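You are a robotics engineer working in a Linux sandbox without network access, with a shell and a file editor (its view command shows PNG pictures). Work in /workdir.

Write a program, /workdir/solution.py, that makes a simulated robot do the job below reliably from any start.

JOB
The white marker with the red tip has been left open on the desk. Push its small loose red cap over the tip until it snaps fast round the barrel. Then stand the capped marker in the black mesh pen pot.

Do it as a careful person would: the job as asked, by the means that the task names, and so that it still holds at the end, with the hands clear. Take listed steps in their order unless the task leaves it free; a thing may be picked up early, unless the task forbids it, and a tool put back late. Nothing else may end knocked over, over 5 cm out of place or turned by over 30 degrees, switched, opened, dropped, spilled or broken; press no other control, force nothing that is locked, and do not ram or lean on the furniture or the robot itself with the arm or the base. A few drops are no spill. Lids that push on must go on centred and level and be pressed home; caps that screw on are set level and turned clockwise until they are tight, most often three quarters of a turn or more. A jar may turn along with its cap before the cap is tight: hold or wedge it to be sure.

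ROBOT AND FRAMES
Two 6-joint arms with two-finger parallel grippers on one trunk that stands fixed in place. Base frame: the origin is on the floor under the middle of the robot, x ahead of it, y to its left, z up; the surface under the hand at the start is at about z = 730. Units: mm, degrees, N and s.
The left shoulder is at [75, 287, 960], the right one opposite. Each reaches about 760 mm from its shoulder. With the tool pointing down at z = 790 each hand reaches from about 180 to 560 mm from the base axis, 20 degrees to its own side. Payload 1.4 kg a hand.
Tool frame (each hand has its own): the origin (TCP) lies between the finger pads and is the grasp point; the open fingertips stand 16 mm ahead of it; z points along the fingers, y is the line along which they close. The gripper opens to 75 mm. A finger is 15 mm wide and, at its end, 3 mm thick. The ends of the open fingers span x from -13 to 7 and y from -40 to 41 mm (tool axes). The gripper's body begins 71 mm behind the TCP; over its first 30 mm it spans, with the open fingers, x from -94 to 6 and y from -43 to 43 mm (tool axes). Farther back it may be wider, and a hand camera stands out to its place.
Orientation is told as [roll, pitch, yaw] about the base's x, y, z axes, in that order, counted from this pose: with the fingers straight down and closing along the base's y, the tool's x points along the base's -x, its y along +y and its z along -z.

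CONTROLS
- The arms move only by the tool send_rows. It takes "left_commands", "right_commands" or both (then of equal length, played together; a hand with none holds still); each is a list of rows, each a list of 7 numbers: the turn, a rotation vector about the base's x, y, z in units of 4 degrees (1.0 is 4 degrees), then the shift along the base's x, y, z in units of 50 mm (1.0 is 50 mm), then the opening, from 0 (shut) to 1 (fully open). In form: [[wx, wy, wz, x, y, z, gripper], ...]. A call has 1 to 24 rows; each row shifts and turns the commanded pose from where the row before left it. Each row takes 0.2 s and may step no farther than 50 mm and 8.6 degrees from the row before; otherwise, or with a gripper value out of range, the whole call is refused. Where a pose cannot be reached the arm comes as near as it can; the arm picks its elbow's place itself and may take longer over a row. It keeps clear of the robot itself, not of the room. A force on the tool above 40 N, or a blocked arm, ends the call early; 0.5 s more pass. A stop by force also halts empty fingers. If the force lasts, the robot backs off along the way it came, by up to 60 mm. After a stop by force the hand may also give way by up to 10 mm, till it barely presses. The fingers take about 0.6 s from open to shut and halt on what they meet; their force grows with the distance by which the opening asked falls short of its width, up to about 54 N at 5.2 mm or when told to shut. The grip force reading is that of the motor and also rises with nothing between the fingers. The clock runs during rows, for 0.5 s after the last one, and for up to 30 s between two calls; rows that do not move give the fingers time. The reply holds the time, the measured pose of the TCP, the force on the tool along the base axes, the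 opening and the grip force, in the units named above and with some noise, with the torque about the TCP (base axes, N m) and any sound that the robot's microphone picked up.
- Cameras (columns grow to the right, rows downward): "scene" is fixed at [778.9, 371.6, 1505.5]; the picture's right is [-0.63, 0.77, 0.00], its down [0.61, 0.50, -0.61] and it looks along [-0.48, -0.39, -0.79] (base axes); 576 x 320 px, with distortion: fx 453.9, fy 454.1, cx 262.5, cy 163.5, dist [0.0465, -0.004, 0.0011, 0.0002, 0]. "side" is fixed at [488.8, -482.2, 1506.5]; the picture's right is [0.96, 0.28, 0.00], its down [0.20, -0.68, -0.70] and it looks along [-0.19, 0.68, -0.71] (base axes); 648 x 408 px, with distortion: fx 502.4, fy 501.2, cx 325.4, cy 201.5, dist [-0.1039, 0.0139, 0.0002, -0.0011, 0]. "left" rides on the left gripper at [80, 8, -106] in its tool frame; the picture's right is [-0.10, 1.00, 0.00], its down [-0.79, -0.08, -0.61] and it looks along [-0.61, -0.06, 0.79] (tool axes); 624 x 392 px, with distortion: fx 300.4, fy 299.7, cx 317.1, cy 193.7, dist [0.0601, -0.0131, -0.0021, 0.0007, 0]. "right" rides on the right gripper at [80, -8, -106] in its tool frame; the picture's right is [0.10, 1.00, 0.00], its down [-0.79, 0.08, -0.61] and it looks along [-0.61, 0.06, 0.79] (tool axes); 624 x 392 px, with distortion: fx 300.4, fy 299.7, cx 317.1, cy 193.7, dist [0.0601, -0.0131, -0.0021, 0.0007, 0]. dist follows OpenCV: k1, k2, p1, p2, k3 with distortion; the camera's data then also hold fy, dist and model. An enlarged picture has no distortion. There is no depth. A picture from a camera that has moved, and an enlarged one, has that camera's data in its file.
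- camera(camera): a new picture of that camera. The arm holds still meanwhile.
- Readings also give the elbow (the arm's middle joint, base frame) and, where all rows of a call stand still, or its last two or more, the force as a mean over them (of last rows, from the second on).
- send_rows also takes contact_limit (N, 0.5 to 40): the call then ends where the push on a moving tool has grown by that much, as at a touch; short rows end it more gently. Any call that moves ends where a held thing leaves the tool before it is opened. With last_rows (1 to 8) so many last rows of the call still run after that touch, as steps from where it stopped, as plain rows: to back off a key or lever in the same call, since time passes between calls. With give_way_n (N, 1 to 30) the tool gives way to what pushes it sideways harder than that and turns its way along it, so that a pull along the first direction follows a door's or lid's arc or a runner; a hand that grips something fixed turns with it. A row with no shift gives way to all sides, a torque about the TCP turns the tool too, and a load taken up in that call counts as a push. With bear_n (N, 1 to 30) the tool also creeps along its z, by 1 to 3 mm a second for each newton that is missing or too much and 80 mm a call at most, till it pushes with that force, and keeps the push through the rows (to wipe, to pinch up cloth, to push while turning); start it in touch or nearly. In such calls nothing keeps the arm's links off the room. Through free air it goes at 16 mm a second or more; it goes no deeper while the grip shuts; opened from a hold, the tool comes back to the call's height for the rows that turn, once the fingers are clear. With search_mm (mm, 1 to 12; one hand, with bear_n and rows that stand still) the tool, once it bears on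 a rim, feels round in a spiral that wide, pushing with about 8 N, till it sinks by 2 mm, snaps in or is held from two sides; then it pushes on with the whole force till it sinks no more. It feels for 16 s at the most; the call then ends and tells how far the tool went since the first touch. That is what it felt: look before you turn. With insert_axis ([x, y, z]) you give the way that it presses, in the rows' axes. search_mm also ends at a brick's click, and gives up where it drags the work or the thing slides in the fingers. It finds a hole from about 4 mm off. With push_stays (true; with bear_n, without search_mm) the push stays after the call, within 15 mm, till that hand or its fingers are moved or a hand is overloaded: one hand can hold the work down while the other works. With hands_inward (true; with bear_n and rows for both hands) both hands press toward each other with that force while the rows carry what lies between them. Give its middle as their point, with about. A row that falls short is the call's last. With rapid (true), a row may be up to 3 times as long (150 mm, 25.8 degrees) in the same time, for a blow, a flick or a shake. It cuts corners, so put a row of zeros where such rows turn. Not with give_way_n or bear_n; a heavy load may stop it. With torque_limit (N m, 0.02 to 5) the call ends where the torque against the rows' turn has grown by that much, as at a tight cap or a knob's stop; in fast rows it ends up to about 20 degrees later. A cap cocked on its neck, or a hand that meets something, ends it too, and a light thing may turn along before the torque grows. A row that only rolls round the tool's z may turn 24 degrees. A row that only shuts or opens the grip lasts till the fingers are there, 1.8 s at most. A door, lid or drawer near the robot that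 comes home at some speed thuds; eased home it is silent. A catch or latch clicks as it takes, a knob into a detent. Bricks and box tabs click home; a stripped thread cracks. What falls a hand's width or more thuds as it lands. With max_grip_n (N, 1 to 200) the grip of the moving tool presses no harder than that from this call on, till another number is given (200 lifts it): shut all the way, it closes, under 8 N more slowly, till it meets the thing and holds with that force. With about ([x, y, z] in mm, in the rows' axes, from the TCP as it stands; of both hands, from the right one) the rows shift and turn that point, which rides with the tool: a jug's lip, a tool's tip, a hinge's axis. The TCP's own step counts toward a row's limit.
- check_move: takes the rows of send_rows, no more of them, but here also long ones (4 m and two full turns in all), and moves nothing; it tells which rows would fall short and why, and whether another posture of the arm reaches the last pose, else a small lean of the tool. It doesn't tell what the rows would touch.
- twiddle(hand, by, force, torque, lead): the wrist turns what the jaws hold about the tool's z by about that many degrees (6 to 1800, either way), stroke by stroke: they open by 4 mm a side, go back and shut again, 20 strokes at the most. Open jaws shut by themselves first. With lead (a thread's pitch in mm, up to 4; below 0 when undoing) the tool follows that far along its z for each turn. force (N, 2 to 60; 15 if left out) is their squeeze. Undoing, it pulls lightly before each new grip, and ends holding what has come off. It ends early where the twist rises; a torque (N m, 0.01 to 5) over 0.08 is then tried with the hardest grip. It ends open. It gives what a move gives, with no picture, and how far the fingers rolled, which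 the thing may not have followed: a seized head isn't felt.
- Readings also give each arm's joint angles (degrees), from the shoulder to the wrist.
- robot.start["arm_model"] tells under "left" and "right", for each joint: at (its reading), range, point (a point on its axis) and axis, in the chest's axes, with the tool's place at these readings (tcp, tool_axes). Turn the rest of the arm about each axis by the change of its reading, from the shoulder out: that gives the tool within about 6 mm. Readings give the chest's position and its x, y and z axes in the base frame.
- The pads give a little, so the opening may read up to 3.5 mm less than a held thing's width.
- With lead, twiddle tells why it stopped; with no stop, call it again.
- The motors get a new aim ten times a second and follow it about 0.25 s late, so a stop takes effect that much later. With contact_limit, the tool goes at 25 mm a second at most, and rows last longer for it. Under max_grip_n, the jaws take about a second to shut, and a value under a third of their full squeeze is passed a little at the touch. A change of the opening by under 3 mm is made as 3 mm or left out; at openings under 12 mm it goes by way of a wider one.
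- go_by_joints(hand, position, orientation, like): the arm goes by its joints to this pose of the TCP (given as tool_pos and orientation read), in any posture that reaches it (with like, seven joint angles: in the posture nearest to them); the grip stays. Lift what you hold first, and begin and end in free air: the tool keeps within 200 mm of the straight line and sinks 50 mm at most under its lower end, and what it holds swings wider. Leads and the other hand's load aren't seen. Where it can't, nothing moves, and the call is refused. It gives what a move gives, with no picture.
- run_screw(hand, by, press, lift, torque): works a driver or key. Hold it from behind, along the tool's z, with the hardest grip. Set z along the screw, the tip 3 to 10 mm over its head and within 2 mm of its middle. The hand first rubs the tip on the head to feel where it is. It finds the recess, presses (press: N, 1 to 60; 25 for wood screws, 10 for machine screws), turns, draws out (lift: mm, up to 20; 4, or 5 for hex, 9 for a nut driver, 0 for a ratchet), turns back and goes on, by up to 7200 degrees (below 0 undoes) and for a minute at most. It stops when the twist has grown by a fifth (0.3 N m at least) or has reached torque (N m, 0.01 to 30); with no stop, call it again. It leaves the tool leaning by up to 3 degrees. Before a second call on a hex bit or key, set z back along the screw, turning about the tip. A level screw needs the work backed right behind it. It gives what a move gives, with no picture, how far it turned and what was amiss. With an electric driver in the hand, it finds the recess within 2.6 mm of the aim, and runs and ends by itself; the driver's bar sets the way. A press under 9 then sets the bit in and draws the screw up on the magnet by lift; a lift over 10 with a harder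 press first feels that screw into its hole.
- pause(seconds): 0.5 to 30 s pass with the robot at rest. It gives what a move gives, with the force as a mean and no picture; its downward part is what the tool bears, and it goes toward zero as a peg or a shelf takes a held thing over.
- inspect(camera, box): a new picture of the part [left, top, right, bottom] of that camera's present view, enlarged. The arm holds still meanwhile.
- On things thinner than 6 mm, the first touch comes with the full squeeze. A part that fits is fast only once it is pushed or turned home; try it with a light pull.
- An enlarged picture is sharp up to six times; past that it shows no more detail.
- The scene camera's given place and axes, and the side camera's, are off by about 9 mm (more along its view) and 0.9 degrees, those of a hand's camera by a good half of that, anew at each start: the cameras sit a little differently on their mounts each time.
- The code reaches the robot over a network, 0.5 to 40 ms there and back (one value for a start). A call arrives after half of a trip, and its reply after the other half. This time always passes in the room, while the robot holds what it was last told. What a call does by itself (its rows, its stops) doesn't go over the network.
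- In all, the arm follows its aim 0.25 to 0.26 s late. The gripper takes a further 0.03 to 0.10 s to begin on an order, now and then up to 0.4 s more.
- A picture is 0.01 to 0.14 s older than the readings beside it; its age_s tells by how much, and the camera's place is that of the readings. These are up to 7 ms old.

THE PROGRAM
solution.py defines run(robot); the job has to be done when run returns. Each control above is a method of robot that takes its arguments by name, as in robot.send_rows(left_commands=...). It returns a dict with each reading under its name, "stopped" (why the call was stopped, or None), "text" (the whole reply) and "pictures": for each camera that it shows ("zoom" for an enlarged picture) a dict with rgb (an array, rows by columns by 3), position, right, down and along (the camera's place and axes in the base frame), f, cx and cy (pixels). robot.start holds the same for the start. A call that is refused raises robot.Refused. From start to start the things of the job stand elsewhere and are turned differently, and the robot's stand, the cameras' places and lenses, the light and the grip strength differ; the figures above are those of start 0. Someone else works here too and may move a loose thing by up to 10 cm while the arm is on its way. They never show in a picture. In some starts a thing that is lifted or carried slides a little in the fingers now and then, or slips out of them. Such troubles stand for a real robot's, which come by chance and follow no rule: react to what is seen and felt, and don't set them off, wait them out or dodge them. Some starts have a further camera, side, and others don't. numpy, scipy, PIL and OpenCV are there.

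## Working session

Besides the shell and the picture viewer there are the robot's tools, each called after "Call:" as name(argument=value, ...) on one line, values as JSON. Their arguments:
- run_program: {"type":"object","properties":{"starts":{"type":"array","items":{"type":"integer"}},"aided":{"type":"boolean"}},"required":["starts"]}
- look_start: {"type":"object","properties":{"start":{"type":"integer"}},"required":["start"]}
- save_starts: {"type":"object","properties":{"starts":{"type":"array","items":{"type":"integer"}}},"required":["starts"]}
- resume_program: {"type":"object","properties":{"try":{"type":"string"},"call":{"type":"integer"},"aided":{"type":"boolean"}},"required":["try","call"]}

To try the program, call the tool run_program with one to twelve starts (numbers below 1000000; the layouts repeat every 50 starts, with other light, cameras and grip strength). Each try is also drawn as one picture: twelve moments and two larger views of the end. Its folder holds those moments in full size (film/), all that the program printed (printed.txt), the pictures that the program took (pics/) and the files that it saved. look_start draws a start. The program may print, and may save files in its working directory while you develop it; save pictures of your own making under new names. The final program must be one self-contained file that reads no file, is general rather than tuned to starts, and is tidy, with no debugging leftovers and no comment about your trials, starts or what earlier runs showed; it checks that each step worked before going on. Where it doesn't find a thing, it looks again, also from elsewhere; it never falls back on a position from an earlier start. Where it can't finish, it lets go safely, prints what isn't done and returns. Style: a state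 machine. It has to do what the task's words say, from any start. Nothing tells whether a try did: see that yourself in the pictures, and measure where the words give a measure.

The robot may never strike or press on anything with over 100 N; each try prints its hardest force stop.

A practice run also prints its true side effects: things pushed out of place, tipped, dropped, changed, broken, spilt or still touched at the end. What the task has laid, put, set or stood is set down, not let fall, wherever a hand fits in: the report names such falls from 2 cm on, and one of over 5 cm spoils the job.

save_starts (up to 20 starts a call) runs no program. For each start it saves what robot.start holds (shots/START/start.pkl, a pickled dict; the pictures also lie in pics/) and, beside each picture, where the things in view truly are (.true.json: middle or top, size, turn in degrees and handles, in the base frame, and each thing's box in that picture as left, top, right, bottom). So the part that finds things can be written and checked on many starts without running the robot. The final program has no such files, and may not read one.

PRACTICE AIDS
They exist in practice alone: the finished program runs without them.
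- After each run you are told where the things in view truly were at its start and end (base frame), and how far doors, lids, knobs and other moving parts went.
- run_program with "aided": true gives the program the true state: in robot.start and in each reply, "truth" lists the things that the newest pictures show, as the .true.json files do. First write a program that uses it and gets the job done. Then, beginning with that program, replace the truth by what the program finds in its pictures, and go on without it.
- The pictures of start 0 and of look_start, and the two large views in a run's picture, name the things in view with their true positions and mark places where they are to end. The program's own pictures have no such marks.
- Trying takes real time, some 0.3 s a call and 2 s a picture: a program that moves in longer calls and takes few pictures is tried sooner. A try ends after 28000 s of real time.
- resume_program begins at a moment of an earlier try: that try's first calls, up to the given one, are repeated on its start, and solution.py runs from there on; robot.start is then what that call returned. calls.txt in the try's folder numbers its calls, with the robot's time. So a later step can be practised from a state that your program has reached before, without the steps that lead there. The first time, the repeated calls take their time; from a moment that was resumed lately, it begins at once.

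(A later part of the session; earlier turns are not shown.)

```bash
cd /workdir && cat src/b_vis.py
```

```text
# ------------------------------------------------------------------ vision

def camera_pose(picture):
    axes = np.column_stack([picture["right"], picture["down"], picture["along"]])
    return pose(picture["position"], Rotation.from_matrix(axes).as_matrix())


def sample(image, pixels):
    return map_coordinates(image, [pixels[..., 1], pixels[..., 0]], order=1, mode="nearest")


def depth_inside(polygon, pixels):
    """How many pixels inside a convex polygon each point lies."""
    edge = np.roll(polygon, -1, 0) - polygon
    normal = np.column_stack([edge[:, 1], -edge[:, 0]])
    normal /= np.linalg.norm(normal, axis=1)[:, None] + 1e-12
    return -(pixels @ normal.T - (polygon * normal).sum(1)).max(1)


class View:
    """A picture, freed of distortion and colour cast, with the pose of its camera."""

    def __init__(self, picture, camera):
        self.picture, self.camera = picture, camera
        self.f = float(picture["f"])
        self.centre = np.array([picture["cx"], picture["cy"]], float)
        self.fingers = []         # outlines of fingers in the picture
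        rgb = np.ascontiguousarray(picture["rgb"][..., :3])
        self.height, self.width = rgb.shape[:2]
        if "dist" in picture:
            plain = np.array([[self.f, 0, self.centre[0]], [0, self.f, self.centre[1]], [0, 0, 1]])
            lens = plain.copy()
            lens[1, 1] = picture.get("fy", self.f)
            maps = cv2.initUndistortRectifyMap(lens, np.asarray(picture["dist"], float), None, plain,
                                               (self.width, self.height), cv2.CV_32FC1)
            rgb = cv2.remap(rgb, *maps, cv2.INTER_CUBIC, borderMode=cv2.BORDER_REPLICATE)
        self.raw = rgb  #dbg
        rgb = cv2.GaussianBlur(rgb.astype(np.float32), (0, 0), 0.7)
        pixels = rgb[::4, ::4].reshape(-1, 3)
        white = np.median(pixels[pixels.sum(1) >= np.median(pixels.sum(1))], 0) + 1
        self.rgb = rgb * (white.mean() / white)
        self.redness = np.log((self.rgb[..., 0] + 8) / (self.rgb[..., 1:].max(2) + 8))
        self.light = np.log(self.rgb.max(2) + 20)

    def seen_from(self, camera):
        """The same picture with another camera pose."""
        view = copy.copy(self)
        view.camera, view.fingers = camera, list(self.fingers)
        return view

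    @property
    def eye(self):
        return self.camera[:3, 3]

    def depth(self, points):
        return (points - self.eye) @ self.camera[:3, 2]

    def pixels(self, points):
        local = (points - self.eye) @ self.camera[:3, :3]
        return local[..., :2] / np.maximum(local[..., 2:], 1.0) * self.f + self.centre

    def ray(self, pixel):
        return unit(self.camera[:3, :3] @ np.append((pixel - self.centre) / self.f, 1.0))

    def shows(self, pixels, border=3):
        u, v = pixels[..., 0], pixels[..., 1]
        return (u > border) & (u < self.width - 1 - border) & (v > border) & (v < self.height - 1 - border)

    def hull(self, points):
        """The points that make up the outline of a convex part, and their pixels."""
        pixels = self.pixels(points)
        order = cv2.convexHull(pixels.astype(np.float32), returnPoints=False)[:, 0]
        return points[order], pixels[order]

    def mask_fingers(self, tool, gap):
        """Leave out what the fingers of a hand may cover."""
        for side in (-1, 1):
            root = [[7, side * gap / 2, -60], [-70, side * gap / 2, -60]]
            self.fingers.append(self.hull(place(tool, np.vstack([finger_outline(gap, side), root])))[1])

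    def hidden(self, pixels, margin=3):
        """Which pixels are off the picture or on fingers."""
        hidden = ~self.shows(pixels)
        for polygon in self.fingers:
            hidden |= depth_inside(polygon, pixels) > -margin
        return hidden

    def motion_terms(self, points, pixels, normals, pivot):
        """How edge points move along their normals per mm of shift and degree of turn."""
        planes = np.column_stack([normals, -((pixels - self.centre) / self.f * normals).sum(1)])
        shift = planes @ self.camera[:3, :3].T * (self.f / self.depth(points))[:, None]
        return np.column_stack([shift, np.radians(np.cross(points - pivot, shift))])


def outline(view, body, others=()):
    """Visible points of a body's outline: places, pixels, outward normals and kinds.

    A kind is 1 where red ends outwards, -1 where it begins, 2 where black ends, else 0.
    """
    hulls = [view.hull(place(body.pose, points)) + (colour,) for points, colour in body.shape.parts]
    barrel_in_front = (view.eye - body.pose[:3, 3]) @ body.axis < 0
    covers = [view.hull(place(o.pose, p))[1] for o in others for p, c in o.shape.parts if c == RED]
    found = []
    for corners, polygon, colour in hulls:
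        edge = np.roll(polygon, -1, 0) - polygon
        length = np.linalg.norm(edge, axis=1) + 1e-9
        run = np.append(0, np.cumsum(length))
        step = max(run[-1] / 400, 6.0 if colour == WHITE else 3.0)
        along = np.arange(step / 2, run[-1], step)
        k = np.searchsorted(run, along) - 1
        after = (k + 1) % len(polygon)
        share = (along - run[k]) / length[k]
        depth = view.depth(corners)
        true_share = share * depth[k] / (share * depth[k] + (1 - share) * depth[after])
        points = corners[k] + (corners[after] - corners[k]) * true_share[:, None]
        pixels = polygon[k] + edge[k] * share[:, None]
        normals = np.column_stack([edge[k, 1], -edge[k, 0]]) / length[k, None]
        kinds = np.full(len(k), {RED: 1, WHITE: 0, BLACK: 2}[colour])
        keep = ~view.hidden(pixels)
        for _, other, other_colour in hulls:
            if other is polygon or colour == BLACK or (colour, other_colour, barrel_in_front) == (RED, WHITE, False):
                continue
            inside = depth_inside(other, pixels) > -0.5
            if (colour, other_colour, barrel_in_front) == (WHITE, RED, True):
                kinds[inside] = -1
            else:
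                keep &= ~inside
        for cover in covers:
            keep &= depth_inside(cover, pixels) < -3
        found.append((points[keep], pixels[keep], normals[keep], kinds[keep]))
    return [np.concatenate(column) for column in zip(*found)]


def find_edges(view, pixels, normals, kinds, reach):
    """Offset along each normal, and strength, of the best edge of the wanted kind."""
    steps = np.arange(-reach - 1.5, reach + 1.6, 0.5)
    probe = pixels[:, None] + normals[:, None] * steps[None, :, None]
    redness = np.clip(sample(view.redness, probe), 0, 0.55)
    rgb = np.stack([sample(view.rgb[..., c], probe) for c in range(3)], -1)
    light = sample(view.light, probe)
    change = np.linalg.norm(rgb[:, 4:-2] - rgb[:, 2:-4], axis=2) / (rgb.mean(2)[:, 3:-3] + 40)
    kinds, steps = kinds[:, None], steps[3:-3]
    fall = np.where(kinds == 2, 0.5 * (light[:, 6:] - light[:, :-6]), (redness[:, :-6] - redness[:, 6:]) * kinds)
    score = np.where(kinds == 0, 0.5 * np.minimum(change, 0.3) + 0.02 * change,
                     np.sqrt(np.maximum(fall, 0) * change))
    best = np.argmax(score * (1 - 0.3 * (steps / reach) ** 2), 1)
    rows = np.arange(len(best))
    weight = np.maximum(change - 0.6 * change[rows, best][:, None], 0)
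    weight *= np.abs(steps - steps[best][:, None]) <= 1.5
    return weight @ steps / (weight.sum(1) + 1e-9), score[rows, best]


def robust_step(terms, offsets, weights, slack, pull, reach):
    """Least-squares motion onto the edges, with outliers damped and a pull towards the prior."""
    prior = np.diag(4.0 / slack ** 2)
    step = np.zeros(len(slack))
    for sweep in range(6):
        scale = max(0.4, reach / (2 + sweep))
        weighted = terms.T * (weights / (1 + ((offsets - terms @ step) / scale) ** 2))
        step = np.linalg.solve(weighted @ terms + prior, weighted @ offsets + prior @ pull)
    return step


def track(views, bodies, reaches=(20, 14, 10, 8, 6, 4, 3, 2, 2)):
    """Move the bodies onto their edges in the views; any view but the first may move as well."""
    pivot = bodies[0].middle
    slack = np.repeat(np.ravel([b.slack for b in bodies] + [(8.0, 3.0)] * (len(views) - 1)), 3)
    total = np.zeros(len(slack))
    for reach in reaches:
        columns = []
        for (v, view), (b, body) in itertools.product(enumerate(views), enumerate(bodies)):
            points, pixels, normals, kinds = outline(view, body, [o for o in bodies if o is not body])
            offsets, strength = find_edges(view, pixels, normals, kinds, reach)
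            terms = np.zeros((len(points), len(slack)))
            terms[:, 6 * b:6 * b + 6] = view.motion_terms(points, pixels, normals, body.middle)
            if v:
                first = 6 * (len(bodies) + v - 1)
                terms[:, first:first + 6] = -view.motion_terms(points, pixels, normals, pivot)
            columns.append((terms, offsets, strength, kinds, np.full(len(points), v), np.full(len(points), b)))
        terms, offsets, strength, kinds, in_view, of_body = (np.concatenate(c) for c in zip(*columns))
        weights = np.clip((strength - 0.015) / 0.04, 0, 1) * np.where(kinds == 0, 0.4 * (reach <= 4), 1)
        step = robust_step(terms, offsets, weights, slack, -total, reach)
        total += step
        for body, part in zip(bodies, step.reshape(-1, 6)):
            body.pose = swing(body.middle, turn(part[3:]), part[:3]) @ body.pose
        for view, part in zip(views[1:], step.reshape(-1, 6)[len(bodies):]):
            view.camera = swing(pivot, turn(part[3:]), part[:3]) @ view.camera
    on_edge = (np.abs(offsets - terms @ step) < 1.0) & (strength > np.where(kinds == 0, 0.025, 0.04))

    def share(chosen):
        return on_edge[chosen].sum() / max(chosen.sum(), 24)

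    for b, body in enumerate(bodies):
        body.fit = min(share((of_body == b) & (in_view == v) & (kinds != 0)) for v in range(len(views)))
        body.barrel_fit = share((of_body == b) & (kinds == 0))


def slide(view, body, reach):
    """Swing a body about the camera, by up to reach mm, onto the best red patch; gives the match."""
    size = view.f / max(view.depth(body.middle), 50.0)
    scale = min(1.0, 1.6 / size)
    polygons = [view.hull(place(body.pose, p))[1] * scale for p, c in body.shape.parts if c == RED]
    low, high = np.floor(np.vstack(polygons).min(0)) - 5, np.ceil(np.vstack(polygons).max(0)) + 5
    room = int(reach * size * scale) + 1
    if (high - low).max() > 400:
        return -1.0
    inside = np.zeros((high - low).astype(int)[::-1], np.uint8)
    for polygon in polygons:
        cv2.fillConvexPoly(inside, np.rint((polygon - low) * 16).astype(np.int32), 1, shift=4)
    around = cv2.dilate(inside, np.ones((7, 7))) - inside
    kernel = (inside / inside.sum() - around / around.sum()).astype(np.float32)
    red = cv2.GaussianBlur(np.clip(view.redness / 0.4, 0, 1), (0, 0), 0.4 / scale)
    window = cv2.warpAffine(red, np.array([[scale, 0, room - low[0]], [0, scale, room - low[1]]]),
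                            (kernel.shape[1] + 2 * room, kernel.shape[0] + 2 * room))
    match = cv2.matchTemplate(window, kernel, cv2.TM_CCORR)
    match -= 0.05 * (np.hypot(*(np.indices(match.shape) - room)) / room) ** 2
    _, score, _, best = cv2.minMaxLoc(match)
    pixel = view.pixels(body.middle)
    rotation = np.cross(view.ray(pixel), view.ray(pixel + (np.array(best) - room) / scale))
    body.pose = swing(view.eye, turn(np.degrees(rotation))) @ body.pose
    return score


def with_best_clip(view, body):
    """The cap turned about its axis so that the clip suits the picture best, and no farther than that."""
    def score(candidate):
        _, pixels, normals, kinds = outline(view, candidate)
        offsets, strength = find_edges(view, pixels, normals, kinds, 3)
        good = (strength > 0.04) & (np.abs(offsets) < 1.5)
        return (np.where(good, 0.3, -1.0) * (kinds != 0)).sum()

    turned = {a: body.rolled(a) for a in range(-180, 180, 10)}
    return turned[max(turned, key=lambda a: score(turned[a]) - abs(a) / 60)]


def settle_on(view, body):
    """Fit a roughly placed body to one view; a cap's clip may be on any side of it."""
    if body.shape is MARKER:
        track([view], [body])
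        return body
    turned = {a: body.rolled(a) for a in range(-180, 180, 45)}
    for candidate in turned.values():
        track([view], [candidate], (12, 10, 8, 6, 4, 3, 2))
    body = with_best_clip(view, turned[max(turned, key=lambda a: turned[a].fit - abs(a) / 4000)])
    track([view], [body], (6, 4, 3, 2, 2))
    return body


def settle_pot(view, pot):
    """Fit a roughly placed pot to one view, trying several distances from the camera."""
    candidates = []
    for errors in ((0, -25, 25, -50, 50), (-15, -30, 15)):
        rim = pot.at(POT_HEIGHT)
        for error in errors:
            foot = rim + unit(rim - view.eye) * error - UP * POT_HEIGHT
            candidates.append(Body(POT, pose(foot, np.eye(3)), pot.slack))
            track([view], candidates[-1:], (45, 35, 25, 18, 12, 8, 6))
            track([view], candidates[-1:], (12, 8, 6, 4, 3, 2, 2))
        pot = max(candidates, key=lambda candidate: candidate.fit)
    return pot


def settle_held(view, held, tool):
    """Fit a held body to its hand's view; it may have slid, or swivelled about the pads."""
    still = held.shifted(0.0)
    track([view], [still], (6, 4, 3, 2, 2))
    if still.fit > 0.85:
        return still
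    fitted = {angle: held.moved(swing(place(tool, PAD), turn(tool[:3, 1] * angle)), (5.0, 6.0))
              for angle in range(-84, 85, 12)}
    for body in fitted.values():
        slide(view, body, 14)
        track([view], [body], (12, 10, 8, 6, 4, 3, 2, 2))
    moved = settle_on(view, fitted[max(fitted, key=lambda angle: fitted[angle].merit - abs(angle) / 400)])
    return moved if moved.fit > still.fit + 0.12 else still


def barrel_match(view, marker):
    """How well a view shows a plain strip between two edges where a marker's barrel would be."""
    side = unit(np.cross(marker.axis, marker.centre - view.eye))
    lanes = np.outer([-RADIUS - 1.5, -RADIUS + 1.5, RADIUS - 1.5, RADIUS + 1.5], side)
    pixels = view.pixels(np.linspace(marker.at(-82), marker.at(-12), 24)[:, None] + lanes)
    colour = np.log(np.stack([sample(view.rgb[..., c], pixels) for c in range(3)], -1) + 20)
    inner, outer = colour[:, 1:3], colour[:, ::3]
    edged = np.clip(np.linalg.norm(outer - inner, axis=2) / 0.2, 0, 1)
    plain = np.clip(1.3 - np.linalg.norm(inner - np.median(inner, 0), axis=2) / 0.3, 0, 1)
    return math.sqrt((edged * plain * (sample(view.redness, pixels[:, 1:3]) < 0.25)).mean(0).prod())


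def barrel_offset(view, marker):
    """How far to the side a view shows the end of an upright marker, as (match, direction, distance)."""
    ray, end = unit(marker.centre - view.eye), marker.at(-BARREL_LENGTH)
    side = unit(np.cross(UP, ray))
    found = [(barrel_match(view, marker.moved(swing(end, turn(ray * tilt), side * shift))), side, shift)
             for shift in range(-36, 37) for tilt in np.arange(-9, 10, 1.5)]
    return max(found, key=lambda entry: entry[0] - abs(entry[2]) / 250)


def has_stayed(view, body):
    """Whether a view shows a body just where the same camera showed it before."""
    seen = body.shifted(0.0, (4.0, 1.5))
    track([view], [seen], (8, 6, 4, 3, 2, 2))
    note("still", round(seen.fit, 2), round(body.fit, 2), (seen.middle - body.middle).round(1))  #dbg
    return seen.fit > 0.7 * body.fit and np.linalg.norm(seen.middle - body.middle) < 8


def red_spots(view):
    """Places on the desk where the view shows a red patch about as big as the cap or the tip."""
    count, labels, stats, centres = cv2.connectedComponentsWithStats((view.redness > 0.25).astype(np.uint8))
    spots = []
    for k in range(1, count):
        ray = view.ray(centres[k])
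        if stats[k, 4] < 8 or ray[2] > -0.3 or view.redness[labels == k].max() < 0.45:
            continue
        spot = view.eye + ray * (DESK + 14 - view.eye[2]) / ray[2]
        size = view.depth(spot) / view.f
        within = all(low < c < high for c, (low, high) in zip(spot, WORK_AREA))
        if within and 50 < stats[k, 4] * size ** 2 < 2000 and stats[k, 2:4].max() * size < 85:
            spots.append(spot)
    return spots


def pot_spots(view, level):
    """Places at a level where the view shows a thin dark ring over a dark disc, as (match, foot)."""
    cell = 2.5
    grid = np.stack(np.meshgrid(*(np.arange(*span, cell) for span in WORK_AREA), indexing="ij"), -1)

    def layer(height):
        points = np.dstack([grid, np.full(grid.shape[:2], level + height)]).reshape(-1, 3)
        pixels = view.pixels(points)
        light = np.where(view.hidden(pixels, 0), np.nan, sample(view.light, pixels))
        return np.pad(light.reshape(grid.shape[:2]), 24, constant_values=np.nan)

    def ring(light, radius, azimuth):
        i, j = np.rint(heading(azimuth)[:2] * radius / cell).astype(int) + 24
        return light[i:i + grid.shape[0], j:j + grid.shape[1]]

    rim, foot = layer(POT_HEIGHT - 2), layer(3)
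    match = np.zeros(grid.shape[:2])
    for a in range(0, 360, 10):
        line = np.minimum(ring(rim, 37.5, a), ring(rim, 40, a))
        thin = np.minimum(ring(rim, 47, a), ring(rim, 30, a)) - line
        match += np.nan_to_num(np.clip(thin / 0.15, -0.3, 1), nan=0.1) / 54
        solid = ring(foot, 52, a) - np.maximum(ring(foot, 28, a), ring(foot, 10, a))
        match += np.nan_to_num(np.clip(solid / 0.3, -1, 1), nan=0.3) / 108
    peaks = np.argwhere((match == cv2.dilate(match, np.ones((31, 31)))) & (match > 0.35))
    return [(match[i, j], np.append(grid[i, j], level)) for i, j in peaks]


def resting_ways(shape, spot):
    """The ways in which a shape can rest on the desk at a spot."""
    ways = [(frame(heading(a), UP), RADIUS) for a in range(0, 180 if shape is CAP else 360, 12)]
    if shape is CAP:
        ways += [(turn(UP * a), CAP_LENGTH / 2) for a in range(0, 360, 90)]
    return [(Body(shape, pose(spot - axes @ shape.middle, axes), (15.0, 3.0)), DESK + height)
            for axes, height in ways]


def guesses(view, shape, spot, reach):
    """Resting poses of a shape near a spot, as (match, body), the best first."""
    found = []
    for body, height in resting_ways(shape, spot):
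        ray = body.middle - view.eye
        body.pose = shifted(body.pose, ray * (height - body.middle[2]) / ray[2])
        found.append((slide(view, body, reach), body))
    return sorted(found, key=lambda entry: -entry[0])


def right_way_round(view, cap):
    """The cap, turned end for end unless the end that faces the camera looks the part: a mouth is dark within."""
    ray = unit(view.eye - cap.middle)
    closed, wide = ray @ cap.axis > 0, unit(np.cross(ray, cap.axis))
    spokes = np.array([turn(cap.axis * (a + half)) @ wide for a in range(-30, 31, 15) for half in (0, 180)])
    red = np.log(view.rgb[..., 0] + 10)
    wall, within = (sample(red, view.pixels(cap.at(CAP_LENGTH * closed) + spokes * r)) for r in (8.0, 5.0))
    hollow = np.median(wall - within) > 0.2
    note("hollow", round(ray @ cap.axis, 2), round(np.median(wall - within), 2))  #dbg
    return cap.moved(swing(cap.middle, turn(cap.pose[:3, 0] * 180))) if hollow == closed else cap


def recognise(view, shape, spot, reach=20.0):
    """The shape resting near the spot in an enlarged view, or None."""
    ranked = [body for match, body in guesses(view, shape, spot, reach) if match > 0.3]
    tried = []
    for body in ranked:
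        if len(tried) < 4 and all(angle_between(body.axis, other.axis) > 20 for other in tried):
            tried.append(body)
    fitted = [(guess.shifted(0.0), settle_on(view, guess)) for guess in tried]
    fitted = [body for guess, body in fitted
              if abs(angle_between(body.axis, UP) - angle_between(guess.axis, UP)) < 12
              and abs(view.depth(body.middle) / view.depth(guess.middle) - 1) < 0.18]
    best = max(fitted, key=lambda body: body.merit, default=None)
    note("recognise", shape.name, spot.round(), [f"{b.fit:.2f}/{b.barrel_fit:.2f}" for b in fitted], best and best.axis.round(2))  #dbg
    if best is None or best.merit < (0.78 if shape is CAP else 0.92):
        return None
    return right_way_round(view, best) if shape is CAP else best


def camera_in_hand(view, gap):
    """The pose of a hand's camera in its tool frame, found from the open fingers, and the fit.

    The view's own camera pose is the nominal one, in the tool frame.
    """
    points, tangents = [], []
    for side in (-1, 1):
        corners = finger_outline(gap, side)
        for a, b, count in zip(corners, corners[1:], (14, 10, 4, 4, 14)):
            points.append(a + (b - a) * np.linspace(0.15, 0.85, count)[:, None])
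            tangents.append(np.tile(unit(b - a) * side, (count, 1)))
    points = np.vstack(points)
    along = view.pixels(points + 0.1 * np.vstack(tangents)) - view.pixels(points)
    normals = np.column_stack([-along[:, 1], along[:, 0]]) / np.linalg.norm(along, axis=1)[:, None]

    down, right = np.gradient(cv2.GaussianBlur(view.light, (0, 0), 1.5))
    shifts = np.array(list(itertools.product(range(-13, 14), range(-13, 14), range(-24, 25, 2))), float)
    shifts = shifts @ view.camera[:3, :3].T
    pixels = np.rint(view.pixels(points + shifts[:, None])).astype(int)
    u, v = pixels[..., 0].clip(0, view.width - 1), pixels[..., 1].clip(0, view.height - 1)
    rise = right[v, u] * normals[:, 0] + down[v, u] * normals[:, 1]
    match = np.sqrt(np.clip(np.maximum(rise, -0.3 * rise), 0, 0.15)).mean(1)
    view.camera = shifted(view.camera, -shifts[match.argmax()])

    slack, total = np.array([30.0] * 3 + [1.5] * 3), np.zeros(6)
    for reach in (4, 3, 2, 2):
        pixels = view.pixels(points)
        offsets, strength = find_edges(view, pixels, normals, np.full(len(points), 2), reach)
        terms = -view.motion_terms(points, pixels, normals, view.eye)
        step = robust_step(terms, offsets, np.clip(strength / 0.05, 0, 1), slack, -total, reach)
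        total += step
        view.camera = swing(view.eye, turn(step[3:]), step[:3]) @ view.camera
    return view.camera, float(np.mean((np.abs(offsets - terms @ step) < 0.7) & (strength > 0.02)))
```

```bash
cd /workdir && cat src/c_arm.py; cat src/z_dbg.py
```

```text
# -------------------------------------------------------------------- arms

class Setback(Exception):
    """A step did not work; the job goes on from what is then seen and held."""


class Blocked(Setback):
    """A hand did not get to where it was sent."""


class Missing(Setback):
    """A thing cannot be found or reached."""


class Arm:
    """One arm: its kinematics, its latest readings and what it holds."""
    JOINTS = [0, 1, 3, 4, 5, 6]   # the readings have an idle third entry
    STIFFNESS = np.array([78.0, 78.0, 75.0, 9.5, 10.5, 10.0])  # N m per radian

    def __init__(self, name, start):
        self.name = name
        model = start["arm_model"][name]
        chest = pose(start["chest position"], np.transpose(start["chest axes"]))
        self.rest = np.array(model["at"], float)[self.JOINTS]
        self.limits = np.array(model["range"], float)[self.JOINTS]
        self.limits[2, 0] = 34.0  # a straighter elbow is hard to steer
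        self.points = place(chest, np.array(model["point"])[self.JOINTS])
        self.axes = np.array([unit(chest[:3, :3] @ model["axis"][j]) for j in self.JOINTS])
        self.rest_pose = chest @ pose(model["tcp"], Rotation.from_matrix(np.transpose(model["tool_axes"])).as_matrix())
        roll_point, roll_axis = self.points[5], self.axes[5]
        self.wrist = roll_point + roll_axis * ((self.points[4] - roll_point) @ roll_axis)
        self.outward = unit(self.points[4] - self.wrist)
        self.side = math.copysign(1, self.points[0][1])
        self.read(start)
        self.opening = min(1.0, self.gap / 75)
        self.nominal_camera = inverse(self.pose) @ camera_pose(start["pictures"][name])
        self.camera = self.nominal_camera
        self.calibrated = False
        self.load = None          # the held body, in the tool frame
        self.taken = None         # the same, as it was first taken
        self.source = None        # the tool's pose at that time
        self.missed = []          # tool poses that it fell short of

    def read(self, reply):
        upright = Rotation.from_euler("xyz", reply[self.name + "_orientation"], degrees=True).as_matrix()
        self.pose = pose(reply[self.name + "_tool_pos"], upright @ np.diag([-1.0, 1.0, -1.0]))
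        self.joints = np.array(reply[self.name + "_joint angles"], float)[self.JOINTS]
        self.gap = reply[self.name + "_finger_gap"]
        self.force = np.array(reply.get(self.name + "_mean force", reply[self.name + "_wrist_force"]), float)

    def held(self, slack=(2.0, 1.5)):
        """The held body in the base frame."""
        return self.load.moved(self.pose, slack)

    def has_slid(self):
        """Whether the held body has moved far in the fingers since it was taken."""
        pad_now, pad_then = (place(inverse(body.pose), PAD) for body in (self.load, self.taken))
        return angle_between(self.load.axis, self.taken.axis) > 15 or abs(pad_now[2] - pad_then[2]) > 7 \
            or np.hypot(*pad_now[:2]) > 8

    def motion(self, joints):
        """How the link behind the first so many joints has moved from the rest posture."""
        motion = np.eye(4)
        for point, axis, angle, rest in zip(self.points, self.axes, joints, self.rest):
            motion = motion @ swing(point, turn(axis * (angle - rest)))
        return motion

    def forward(self, joints):
        return self.motion(joints) @ self.rest_pose

    def solve(self, goal, straightest=0.0):
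        """The joint angles for a tool pose, limits aside; a pose too far off is come as near as the elbow may."""
        base, shoulder, elbow, bend = self.points[:4]
        pitch_axis, yaw_axis, roll_axis = self.axes[1], self.axes[4], self.axes[5]
        motion = goal @ inverse(self.rest_pose)
        first = angle_about(self.axes[0], self.wrist - base, place(motion, self.wrist) - base)
        motion = swing(base, turn(-first * self.axes[0])) @ motion
        pointing = motion[:3, :3] @ roll_axis
        pitch = angle_about(pitch_axis, roll_axis, pointing)
        pitched = turn(pitch * pitch_axis)
        yaw = angle_about(yaw_axis, roll_axis, pitched.T @ pointing)
        rolled = (pitched @ turn(yaw * yaw_axis)).T @ motion[:3, :3]
        roll = angle_about(roll_axis, yaw_axis, rolled @ yaw_axis)
        span = place(motion, self.wrist) - pitched @ (self.wrist - bend) - shoulder
        upper, lower = elbow - shoulder, bend - elbow
        cosine = (span @ span - upper @ upper - lower @ lower) / (2 * np.linalg.norm(upper) * np.linalg.norm(lower))
        bent = angle_about(pitch_axis, upper, lower)
        third = math.copysign(math.degrees(math.acos(np.clip(cosine, -1, 1))), bent) - bent
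        third = max(third, straightest - self.rest[2])
        second = angle_about(pitch_axis, upper + turn(third * pitch_axis) @ lower, span)
        joints = self.rest + [first, second, third, pitch - second - third, yaw, roll]
        middle = self.limits.mean(1)
        return (joints - middle + 180) % 360 - 180 + middle

    def ease(self, goal):
        """Degrees left to the nearest joint limit; negative out of reach."""
        joints = self.solve(goal)
        return float(min((joints - self.limits[:, 0]).min(), (self.limits[:, 1] - joints).min()))

    def posture(self, tool):
        """The joint angles that come nearest to a tool pose and keep off the limits."""
        low, high = (self.limits + (4, -4)).T
        return np.clip(self.solve(tool, low[2]), low, high)

    def within_limits(self, tool):
        """The tool turned, and if need be drawn in, as far as it takes to keep the joints off their limits."""
        for _ in range(3):
            tool = pose(tool[:3, 3], self.forward(self.posture(tool))[:3, :3])
        return self.forward(self.posture(tool))

    def pressing(self, tool, point, force):
        """The command under which the soft joints keep the tool where it is, with a force at a point."""
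        joints = self.solve(tool)
        torques = []
        for k in range(6):
            link = self.motion(joints[:k])
            torques.append(link[:3, :3] @ self.axes[k] @ np.cross(point - place(link, self.points[k]), force) / 1000)
        return self.forward(joints + np.degrees(torques / self.STIFFNESS))

    def bearing(self, point):
        """The azimuth of a point from the arm's base."""
        return angle_about(UP, X_AXIS, point - self.points[0])

    def reaching(self, point, tilt=0.0):
        """The tool at a point with a plain wrist, its fingers leaning outwards by tilt."""
        bearing = self.bearing(point)
        return pose(point, frame(heading(bearing, tilt - 90), heading(bearing + 90)))

    def lifted(self, tool):
        """The tool, straight up as far as it takes to be above the things on the desk."""
        return self.within_limits(shifted(tool, UP * max(0.0, CLEAR - self.lowest(tool))))

    def route(self, goal):
        """Poses that lead, the joints' way, over the things on the desk to a place above the goal."""
        first, last = (self.posture(self.lifted(tool)) for tool in (self.pose, goal))

        def way(share):
            joints = first + (last - first) * share
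            for _ in range(2):
                tool = self.forward(joints)
                reach = np.linalg.norm((tool[:3, 3] - self.points[0])[:2])
                joints[1] -= math.degrees(max(0.0, CLEAR - self.lowest(tool)) / reach)
            return self.forward(joints)

        return paced(way, 28.0)

    def link_balls(self, tool):
        """Balls (x, y, z, radius) that cover the forearm and the wrist's motor at a tool pose."""
        joints, (elbow, bend) = self.solve(tool), self.points[2:4]
        forearm = place(self.motion(joints[:3]), np.linspace(elbow, bend, 6))
        motor = place(self.motion(joints[:4]), [self.wrist + self.outward * d for d in (35, 70)])
        return np.column_stack([np.vstack([forearm, motor]), np.full(8, LINK_RADIUS)])

    def balls(self, tool):
        return np.vstack([hand_balls(tool), self.link_balls(tool)])

    def lowest(self, tool):
        """The height of the lowest point of the hand and its load at a tool pose."""
        heights = [DESK + room_to_desk(hand_balls(tool)), place(tool, (0, 0, 17))[2]]
        if self.load:
            heights.append(place(tool @ self.load.pose, self.load.shape.points())[:, 2].min())
        return min(heights)


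def room_between(a, b):
    """The free distance between the balls of two arms, fingertips aside."""
    free = np.linalg.norm(a[:, None, :3] - b[:, :3], axis=2) - a[:, 3:] - b[:, 3]
    free[0, 0] = np.inf
    return float(free.min())


def room_to_pot(balls, pot):
    """The free distance between some balls and the pot."""
    beside = np.linalg.norm(balls[:, :2] - pot[:2], axis=1) - POT_RADIUS
    above = balls[:, 2] - DESK - POT_HEIGHT
    return float((np.hypot(beside.clip(0), above.clip(0)) - balls[:, 3]).min())


def room_to_desk(balls):
    """The free height under some balls."""
    return float((balls[:, 2] - balls[:, 3]).min() - DESK)


def room_to_beam(hand):
    """The free distance between the balls of a hand and the beam that carries the arms."""
    return float((np.hypot((hand[:, 0] - BEAM_FRONT).clip(0), (hand[:, 2] - BEAM_TOP).clip(0)) - BEAM_BERTHS).min())


class Rig:
    """Moves and pictures of the robot."""

    def __init__(self, robot):
        self.robot = robot
        self.left, self.right = Arm("left", robot.start), Arm("right", robot.start)
        self.arms = {"left": self.left, "right": self.right}
        self.lenses = robot.start["pictures"]
        self.fixed = [name for name in self.lenses if name not in self.arms]
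        self.sounds = ""
        self.reply = robot.start  #dbg

    def other(self, arm):
        return self.right if arm is self.left else self.left

    def take_in(self, reply):
        self.sounds += str(reply.get("heard", ""))
        lost = []
        for arm in self.arms.values():
            arm.read(reply)
            if arm.load and arm.gap < 12:
                lost.append(arm.load.shape.name)
                arm.load = None
        if reply["stopped"]: note("STOP", reply["stopped"])  #dbg
        extra = [t for t in reply["text"].split("\n") if not t.startswith(("left", "right", "chest", "t:", "stopped"))]  #dbg
        extra += [t for t in reply["text"].split("\n") if "out of reach" in t]  #dbg
        self.reply = reply  #dbg
        if extra: note("TEXT", extra)  #dbg
        if lost:
            raise Setback(f"the {lost[0]} slipped out of the fingers")
        if reply["stopped"]:
            raise Blocked(reply["stopped"])

    def play(self, paths):
        """Step each arm's command through its list of poses, the first being where it starts from."""
        rows = {arm.name + "_commands": [[*(turn_of(b[:3, :3] @ a[:3, :3].T) / 4).tolist(),
                                          *((b - a)[:3, 3] / 50).tolist(), arm.opening]
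                                         for a, b in zip(poses, poses[1:])] for arm, poses in paths.items()}
        for first in range(0, max(map(len, rows.values())), 24):
            self.take_in(self.robot.send_rows(**{key: part[first:first + 24] for key, part in rows.items()}))

    def follow(self, arm, poses):
        lead_in = straight(arm.pose, poses[0], 30.0)[:-1]
        self.play({arm: [arm.pose, *lead_in, *poses]})
        if distance(arm.pose, poses[-1]) > 22: note("SHORT", round(distance(arm.pose, poses[-1])), (arm.pose - poses[-1])[:3, 3].round(), arm.joints)  #dbg
        if distance(arm.pose, poses[-1]) > 40:
            arm.missed.append(poses[-1])
            raise Blocked(f"the {arm.name} arm fell short of its aim")

    def move(self, arm, goal, pace=18.0, within=None, corrections=4):
        """Go straight to a pose; with within, go on correcting until the reading is that near."""
        self.follow(arm, straight(arm.pose, goal, pace))
        misses = [round(distance(arm.pose, goal), 1)]  #dbg
        for gain in (1.0, 0.7, 0.6, 0.6)[:corrections if within else 0]:
            before, miss = arm.pose, distance(arm.pose, goal)
            if miss < within and twist(arm.pose, goal) < max(within, 0.8):
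                break
            self.follow(arm, straight(arm.pose, between(arm.pose, goal, gain), pace))
            misses.append(round(distance(arm.pose, goal), 1))  #dbg
            if misses[-1] > 8: note("MISSES", misses, arm.joints, arm.force)  #dbg
            if miss > 10 and distance(arm.pose, before) < 0.25 * gain * miss:
                raise Blocked(f"something holds the {arm.name} hand up")

    def rise(self, arm):
        """Lift the hand straight up until all of it is above the things on the desk."""
        if arm.lowest(arm.pose) < CLEAR - 6:
            self.move(arm, arm.lifted(arm.pose), within=7.0)

    def make_way(self, arm, poses):
        """Move a hand aside until it is clear of the other hand's poses."""
        swept = np.vstack([self.other(arm).balls(p) for p in poses])
        if room_between(arm.balls(arm.pose), swept) > 25:
            return
        aside = arm.lifted(arm.pose)
        while room_between(arm.balls(aside), swept) < 45:
            aside = shifted(aside, Y_AXIS * arm.side * 15)
        if arm.ease(aside) < 5:
            aside = arm.reaching(np.array([380.0, 300.0 * arm.side, 900.0]))
        self.rise(arm)
        self.follow(arm, arm.route(aside))

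    def travel(self, arm, goal, then=(), within=None):
        """Go to a pose over the things on the desk, with the other hand clear of it and of later poses."""
        route = arm.route(goal)
        self.make_way(self.other(arm), [*route, goal, *then])
        self.rise(arm)
        self.follow(arm, arm.route(goal))
        if within or distance(route[-1], goal) > 1:
            self.move(arm, goal, within=within)

    def grip(self, arm, gap):
        arm.opening = gap / 75
        self.play({arm: [arm.pose, arm.pose]})

    def view(self, name, picture):
        arm = self.arms.get(name)
        if arm is None:
            return View(picture, camera_pose(picture))
        view = View(picture, arm.pose @ arm.camera)
        view.mask_fingers(arm.pose, arm.gap)
        return view

    def look(self, name):
        return self.view(name, self.robot.camera(camera=name)["pictures"][name])

    def look_closely(self, name, points, margin):
        """An enlarged view of some points with a margin (mm) round them; None when they are out of sight."""
        lens, arm = self.lenses[name], self.arms.get(name)
        local = place(inverse(arm.pose @ arm.camera if arm else camera_pose(lens)), np.atleast_2d(points))
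        if local[:, 2].min() < 30:
            return None
        size = np.array(lens["rgb"].shape[1::-1], float)
        pixels = local[:, :2] / local[:, 2:] * lens["f"] + (lens["cx"], lens["cy"])
        margin *= lens["f"] / local[:, 2].mean()
        low, high = np.maximum(pixels.min(0) - margin, 0), np.minimum(pixels.max(0) + margin, size)
        if (high - low).min() < 8:
            return None
        half = size / 2 * np.clip(((high - low) / size).max(), 1 / 6, 1)
        centre = np.clip((low + high) / 2, half, size - half)
        box = np.rint([*(centre - half), *(centre + half)]).astype(int).tolist()
        return self.view(name, self.robot.inspect(camera=name, box=box)["pictures"]["zoom"])

    def calibrate(self, arm, picture):
        """Find where the hand's camera truly sits, from a picture of its open fingers."""
        camera, fit = camera_in_hand(View(picture, arm.nominal_camera), arm.gap)
        note("calib", arm.name, (camera[:3, 3] - arm.nominal_camera[:3, 3]).round(1), round(fit, 2))  #dbg
        if fit > 0.6:
            arm.camera, arm.calibrated = camera, True


np.set_printoptions(suppress=True, linewidth=200, legacy="1.25")  #dbg
DBG = {"n": 0, "robot": None}  #dbg
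def note(*a):  #dbg
    with open("log.txt", "a") as f: print(*a, file=f)  #dbg
def show(tag, view, bodies):  #dbg
    if view is None: return  #dbg
    im = np.ascontiguousarray(view.raw[..., ::-1]).copy()  #dbg
    for b in bodies:  #dbg
        if b is None: continue  #dbg
        _, px, _, kinds = outline(view, b, [o for o in bodies if o is not None and o is not b])  #dbg
        for (u, v), k in zip(px, kinds): cv2.circle(im, (int(round(u)), int(round(v))), 0, (0, 255, 0) if k else (255, 255, 0), -1)  #dbg
    for P in view.fingers: cv2.polylines(im, [np.rint(P).astype(np.int32)], True, (120, 60, 0), 1)  #dbg
    cv2.putText(im, tag + " " + " ".join(f"{b.fit:.2f}/{b.barrel_fit:.2f}" for b in bodies if b), (3, 380 if im.shape[0] > 385 else 310), 0, 0.5, (255, 255, 255), 1)  #dbg
    DBG["n"] += 1  #dbg
    cv2.imwrite(f"v{DBG['n']:03d}_{tag}.jpg", im, [cv2.IMWRITE_JPEG_QUALITY, 90])  #dbg
    pic = {k: v for k, v in view.picture.items() if k != "rgb"}  #dbg
    pic["png"] = cv2.imencode(".png", np.ascontiguousarray(view.picture["rgb"]))[1]  #dbg
    pickle.dump(dict(pic=pic, camera=view.camera, fingers=view.fingers, bodies=[(b.shape.name, b.pose, b.fit, b.barrel_fit) for b in bodies if b]), open(f"v{DBG['n']:03d}_{tag}.pkl", "wb"))  #dbg
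def fault(job, name):  #dbg
    DBG[name] = DBG.get(name, 0) + 1  #dbg
    what = FAULTS.get((name, DBG[name]))  #dbg
    if what: note("FAULT", what)  #dbg
    if what in ("left", "right"):  #dbg
        arm = job.rig.arms[what]  #dbg
        job.rig.robot.send_rows(**{what + "_commands": [[0, 0, 0, 0, 0, 0, 0.45]] * 2})  #dbg
        job.rig.grip(arm, 0)  #dbg
    if what == "tilt":  #dbg
        def forced(load, tool):  #dbg
            ls = [swing(place(tool, PAD), turn(tool[:3, 1] * a)) @ tool for a in (-33, 33)]  #dbg
            last = max(ls, key=lambda t: load.moved(t).axis[2])  #dbg
            points = place(load.pose, load.shape.points()); low = points[place(last, points)[:, 2].argmin()]  #dbg
            return shifted(last, place(tool, low) - place(last, low)), last  #dbg
        globals()["leaning_less"] = forced  #dbg
    if what == "quit": job.setbacks = 99; raise Setback("forced")  #dbg
    if what == "pot": job.pot = job.pot + heading(job.pot[0] * 37) * 90  #dbg
FAULTS = {}  #dbg
```

View /workdir/runs/039_start136/film.png

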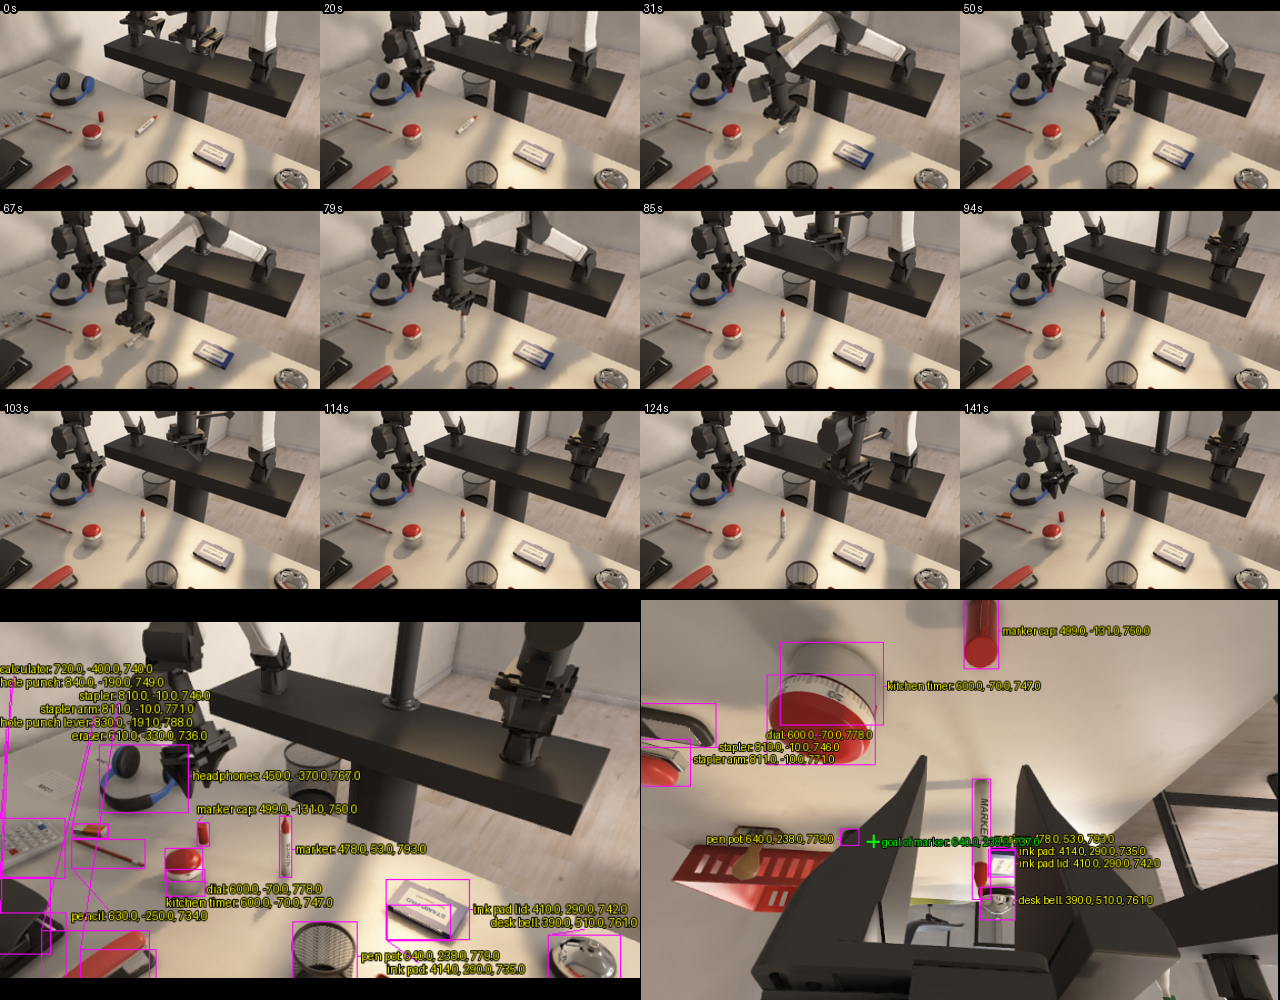

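```bash
cd /workdir && sed -n 56,80p runs/039_start136/calls.txt; ls runs/039_start136/film; cat runs/039_start136/printed.txt; cat src/a_geo.py
```

```text
56 63.4 s send_rows
57 63.4 s inspect
58 64.5 s send_rows
59 65.2 s send_rows
60 65.9 s send_rows
61 66.7 s send_rows
62 67.4 s send_rows
63 67.4 s inspect
64 68.3 s send_rows
65 69.0 s send_rows
66 69.7 s send_rows
67 70.5 s send_rows
68 71.2 s send_rows
69 71.2 s inspect
70 72.2 s send_rows
71 73.4 s send_rows
72 74.1 s send_rows
73 74.9 s send_rows
74 75.8 s send_rows
75 78.3 s send_rows
76 79.2 s send_rows
77 80.0 s send_rows
78 80.0 s camera
79 80.0 s camera
80 80.1 s camera
00_0s.png
01_20s.png
02_31s.png
03_50s.png
04_67s.png
05_79s.png
06_85s.png
07_94s.png
08_103s.png
09_114s.png
10_124s.png
11_141s.png
Not done: the cap is not on the marker, and the marker does not stand in the pot (the marker is nowhere to be seen).
"""Cap the open marker and stand it in the mesh pen pot.

The right hand takes the cap and the left hand the marker.  Both hand cameras
guide the cap onto the tip.  The left hand then lays the capped marker down,
takes it again by the cap and, watched by the right hand's camera, stands it in
the pot.  The arms' readings are only roughly true, so every fine move is made
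from a fresh picture, relative to the fingers or to the other part.

Units are mm, degrees and N.  A pose is a 4 x 4 matrix in the base frame.
"""
import contextlib
import copy
import itertools
import math
from dataclasses import dataclass

import cv2
import numpy as np
from scipy.ndimage import map_coordinates
from scipy.spatial.transform import Rotation
import pickle, time  #dbg

X_AXIS, Y_AXIS, UP = np.eye(3)
DESK = 730.0                      # height of the desk top
CLEAR = DESK + 116.0              # hands and loads cross the desk above this
WORK_AREA = ((150.0, 900.0), (-500.0, 560.0))


# ---------------------------------------------------------------- geometry

def unit(v):
    return np.asarray(v, float) / np.linalg.norm(v)


def turn(vector):
    """The rotation matrix of a rotation vector in degrees."""
    return cv2.Rodrigues(np.radians(np.asarray(vector, float)))[0]


def turn_of(matrix):
    return Rotation.from_matrix(matrix).as_rotvec(degrees=True)


def angle_about(axis, a, b):
    """The turn about the axis that brings a over b."""
    return math.degrees(math.atan2(np.linalg.det([axis, a, b]), a @ b - (a @ axis) * (b @ axis)))


def angle_between(a, b):
    return math.degrees(math.acos(np.clip(unit(a) @ unit(b), -1, 1)))


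def across(v, axis):
    """The part of v that is square to the axis."""
    return v - axis * (v @ axis)


def heading(azimuth, elevation=0.0):
    a, e = math.radians(azimuth), math.radians(elevation)
    return np.array([math.cos(a) * math.cos(e), math.sin(a) * math.cos(e), math.sin(e)])


def frame(z, y):
    """Axes with the given z, and with y as near as possible to the given one."""
    z = unit(z)
    y = unit(across(np.asarray(y, float), z))
    return np.column_stack([np.cross(y, z), y, z])


def pose(position, axes):
    result = np.eye(4)
    result[:3, :3], result[:3, 3] = axes, position
    return result


def place(by, points):
    return np.asarray(points, float) @ by[:3, :3].T + by[:3, 3]


def inverse(t):
    return pose(-t[:3, :3].T @ t[:3, 3], t[:3, :3].T)


def shifted(t, shift):
    return pose(t[:3, 3] + shift, t[:3, :3])


def swing(pivot, rotation, shift=0.0):
    """The motion that turns about a pivot and then shifts."""
    return pose(pivot - rotation @ pivot + shift, rotation)


def between(a, b, share):
    """The pose a share of the way from a to b."""
    return swing(a[:3, 3], turn(turn_of(b[:3, :3] @ a[:3, :3].T) * share), (b - a)[:3, 3] * share) @ a


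def distance(a, b):
    return float(np.linalg.norm(a[:3, 3] - b[:3, 3]))


def twist(a, b):
    return float(np.linalg.norm(turn_of(a[:3, :3] @ b[:3, :3].T)))


def paced(way, pace):
    """Poses along a way (a function of the share gone), at most pace mm apart, easing in and out."""
    marks = [way(share) for share in np.linspace(0, 1, 9)]
    effort = 8 * max(max(distance(a, b) / pace, twist(a, b) / 7.0) for a, b in zip(marks, marks[1:]))
    count = math.ceil(1.5 * max(effort, 0.1))
    return [way(t * t * (3 - 2 * t)) for t in np.arange(1, count + 1) / count]


def straight(a, b, pace):
    return paced(lambda share: between(a, b, share), pace)


# ------------------------------------------------------------------ shapes

RED, WHITE, BLACK = "red", "white", "black"


def rings(*profile):
    """Points on a solid of revolution about z, from (z, radius) pairs."""
    a = np.linspace(0, 2 * np.pi, 48, endpoint=False)
    return np.vstack([np.column_stack([r * np.cos(a), r * np.sin(a), z + 0 * a]) for z, r in profile])


@dataclass(frozen=True, eq=False)
class Shape:
    """A thing as convex parts (points, colour), and the middle of its striking colour."""
    name: str
    parts: tuple
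    middle: tuple

    def points(self, colour=None):
        return np.vstack([p for p, c in self.parts if colour in (None, c)])


# The marker's origin is its shoulder and the cap's is its mouth, with z towards
# the tip and the closed end, so the two frames coincide when the cap is home.
RADIUS, BARREL_LENGTH, TIP_LENGTH, CAP_LENGTH = 9.05, 94.3, 32.7, 40.0
BARREL = (rings((0, RADIUS), (-BARREL_LENGTH, RADIUS)), WHITE)
NECK = (rings((0, 6.15), (14, 6.15), (22.8, 2.9)), RED)
NIB = (rings((22.8, 2.1), (28, 2.1), (TIP_LENGTH, 0.9)), RED)
SLEEVE = (rings((0, 9.1), (CAP_LENGTH - 0.3, 9.1), (CAP_LENGTH, 8.8)), RED)
CLIP = (np.array(list(itertools.product((8, 12.1), (-2, 2), (9, 37.8)))), RED)
MARKER = Shape("marker", (NECK, NIB, BARREL), (0, 0, 12))
CAP = Shape("cap", (SLEEVE, CLIP), (0, 0, 20))
CAPPED = Shape("capped marker", (SLEEVE, CLIP, BARREL), (0, 0, 20))

# The pot's origin is the middle of its foot; of its mesh wall only the two solid bands have an outline.
POT_RADIUS, POT_HEIGHT, POT_FLOOR = 40.5, 97.0, 4.0
FOOT = (rings((1, POT_RADIUS), (9, POT_RADIUS)), BLACK)
RIM = (rings((POT_HEIGHT - 4.5, POT_RADIUS), (POT_HEIGHT, POT_RADIUS)), BLACK)
POT = Shape("pen pot", (FOOT, RIM), (0, 0, POT_HEIGHT / 2))

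# A finger's outline as its hand's camera sees it: tool x, distance out from the pad, tool z.
FINGER = np.array([[7.5, 24.1, -54.2], [6.3, 7.65, -11.7], [5.7, 3.1, 16.6],
                   [4.8, 0.5, 16.6], [-7.7, 0.1, 14.1], [-41.3, 1.55, -26.4]])

PAD = np.array([-1.0, 0.0, 7.0])  # where the pads meet a round thing, in the tool frame

# Balls (tool x, y, z, radius) that cover a hand behind its fingertips, camera included.
HAND_BALLS = np.array([[-8, 0, -18, 20], [-22, 0, -48, 34], [-18, 26, -85, 27], [-18, -26, -85, 27],
                       [-70, 26, -85, 27], [-70, -26, -85, 27], [-44, 0, -125, 38], [-44, 0, -175, 48],
                       [20, 0, -130, 14], [50, 0, -125, 14], [88, 0, -116, 26]], float)
LINK_RADIUS = 45.0

# The beam that carries the arms, and how far from it the robot keeps the centre of each of those balls.
BEAM_FRONT, BEAM_TOP = 160.0, 877.0
BEAM_BERTHS = np.array([41, 48, 47, 47, 38, 38, 33, 19, 18, 18, 18], float)


def hand_balls(tool):
    return np.column_stack([place(tool, HAND_BALLS[:, :3]), HAND_BALLS[:, 3]])


def finger_outline(gap, side):
    return np.column_stack([FINGER[:, 0], side * (gap / 2 + FINGER[:, 1]), FINGER[:, 2]])


@dataclass
class Body:
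    """A shape at a pose, with how far (mm, degrees) that pose may be off."""
    shape: Shape
    pose: np.ndarray
    slack: tuple = (15.0, 4.0)
    fit: float = 0.0              # share of its coloured outline that lay on edges
    barrel_fit: float = 0.0       # the same for the white barrel

    @property
    def merit(self):
        return self.fit + 0.35 * self.barrel_fit

    @property
    def axis(self):
        return self.pose[:3, 2]

    @property
    def middle(self):
        return place(self.pose, self.shape.middle)

    @property
    def centre(self):
        along = self.shape.points()[:, 2]
        return self.at((along.min() + along.max()) / 2)

    @property
    def standing(self):
        return abs(self.axis[2]) > 0.7

    def at(self, z):
        return place(self.pose, (0, 0, z))

    def moved(self, motion, slack=None):
        return Body(self.shape, motion @ self.pose, slack or self.slack)

    def shifted(self, shift, slack=None):
        return self.moved(pose(shift, np.eye(3)), slack)

    def rolled(self, angle):
        return self.moved(swing(self.middle, turn(self.axis * angle)))
```

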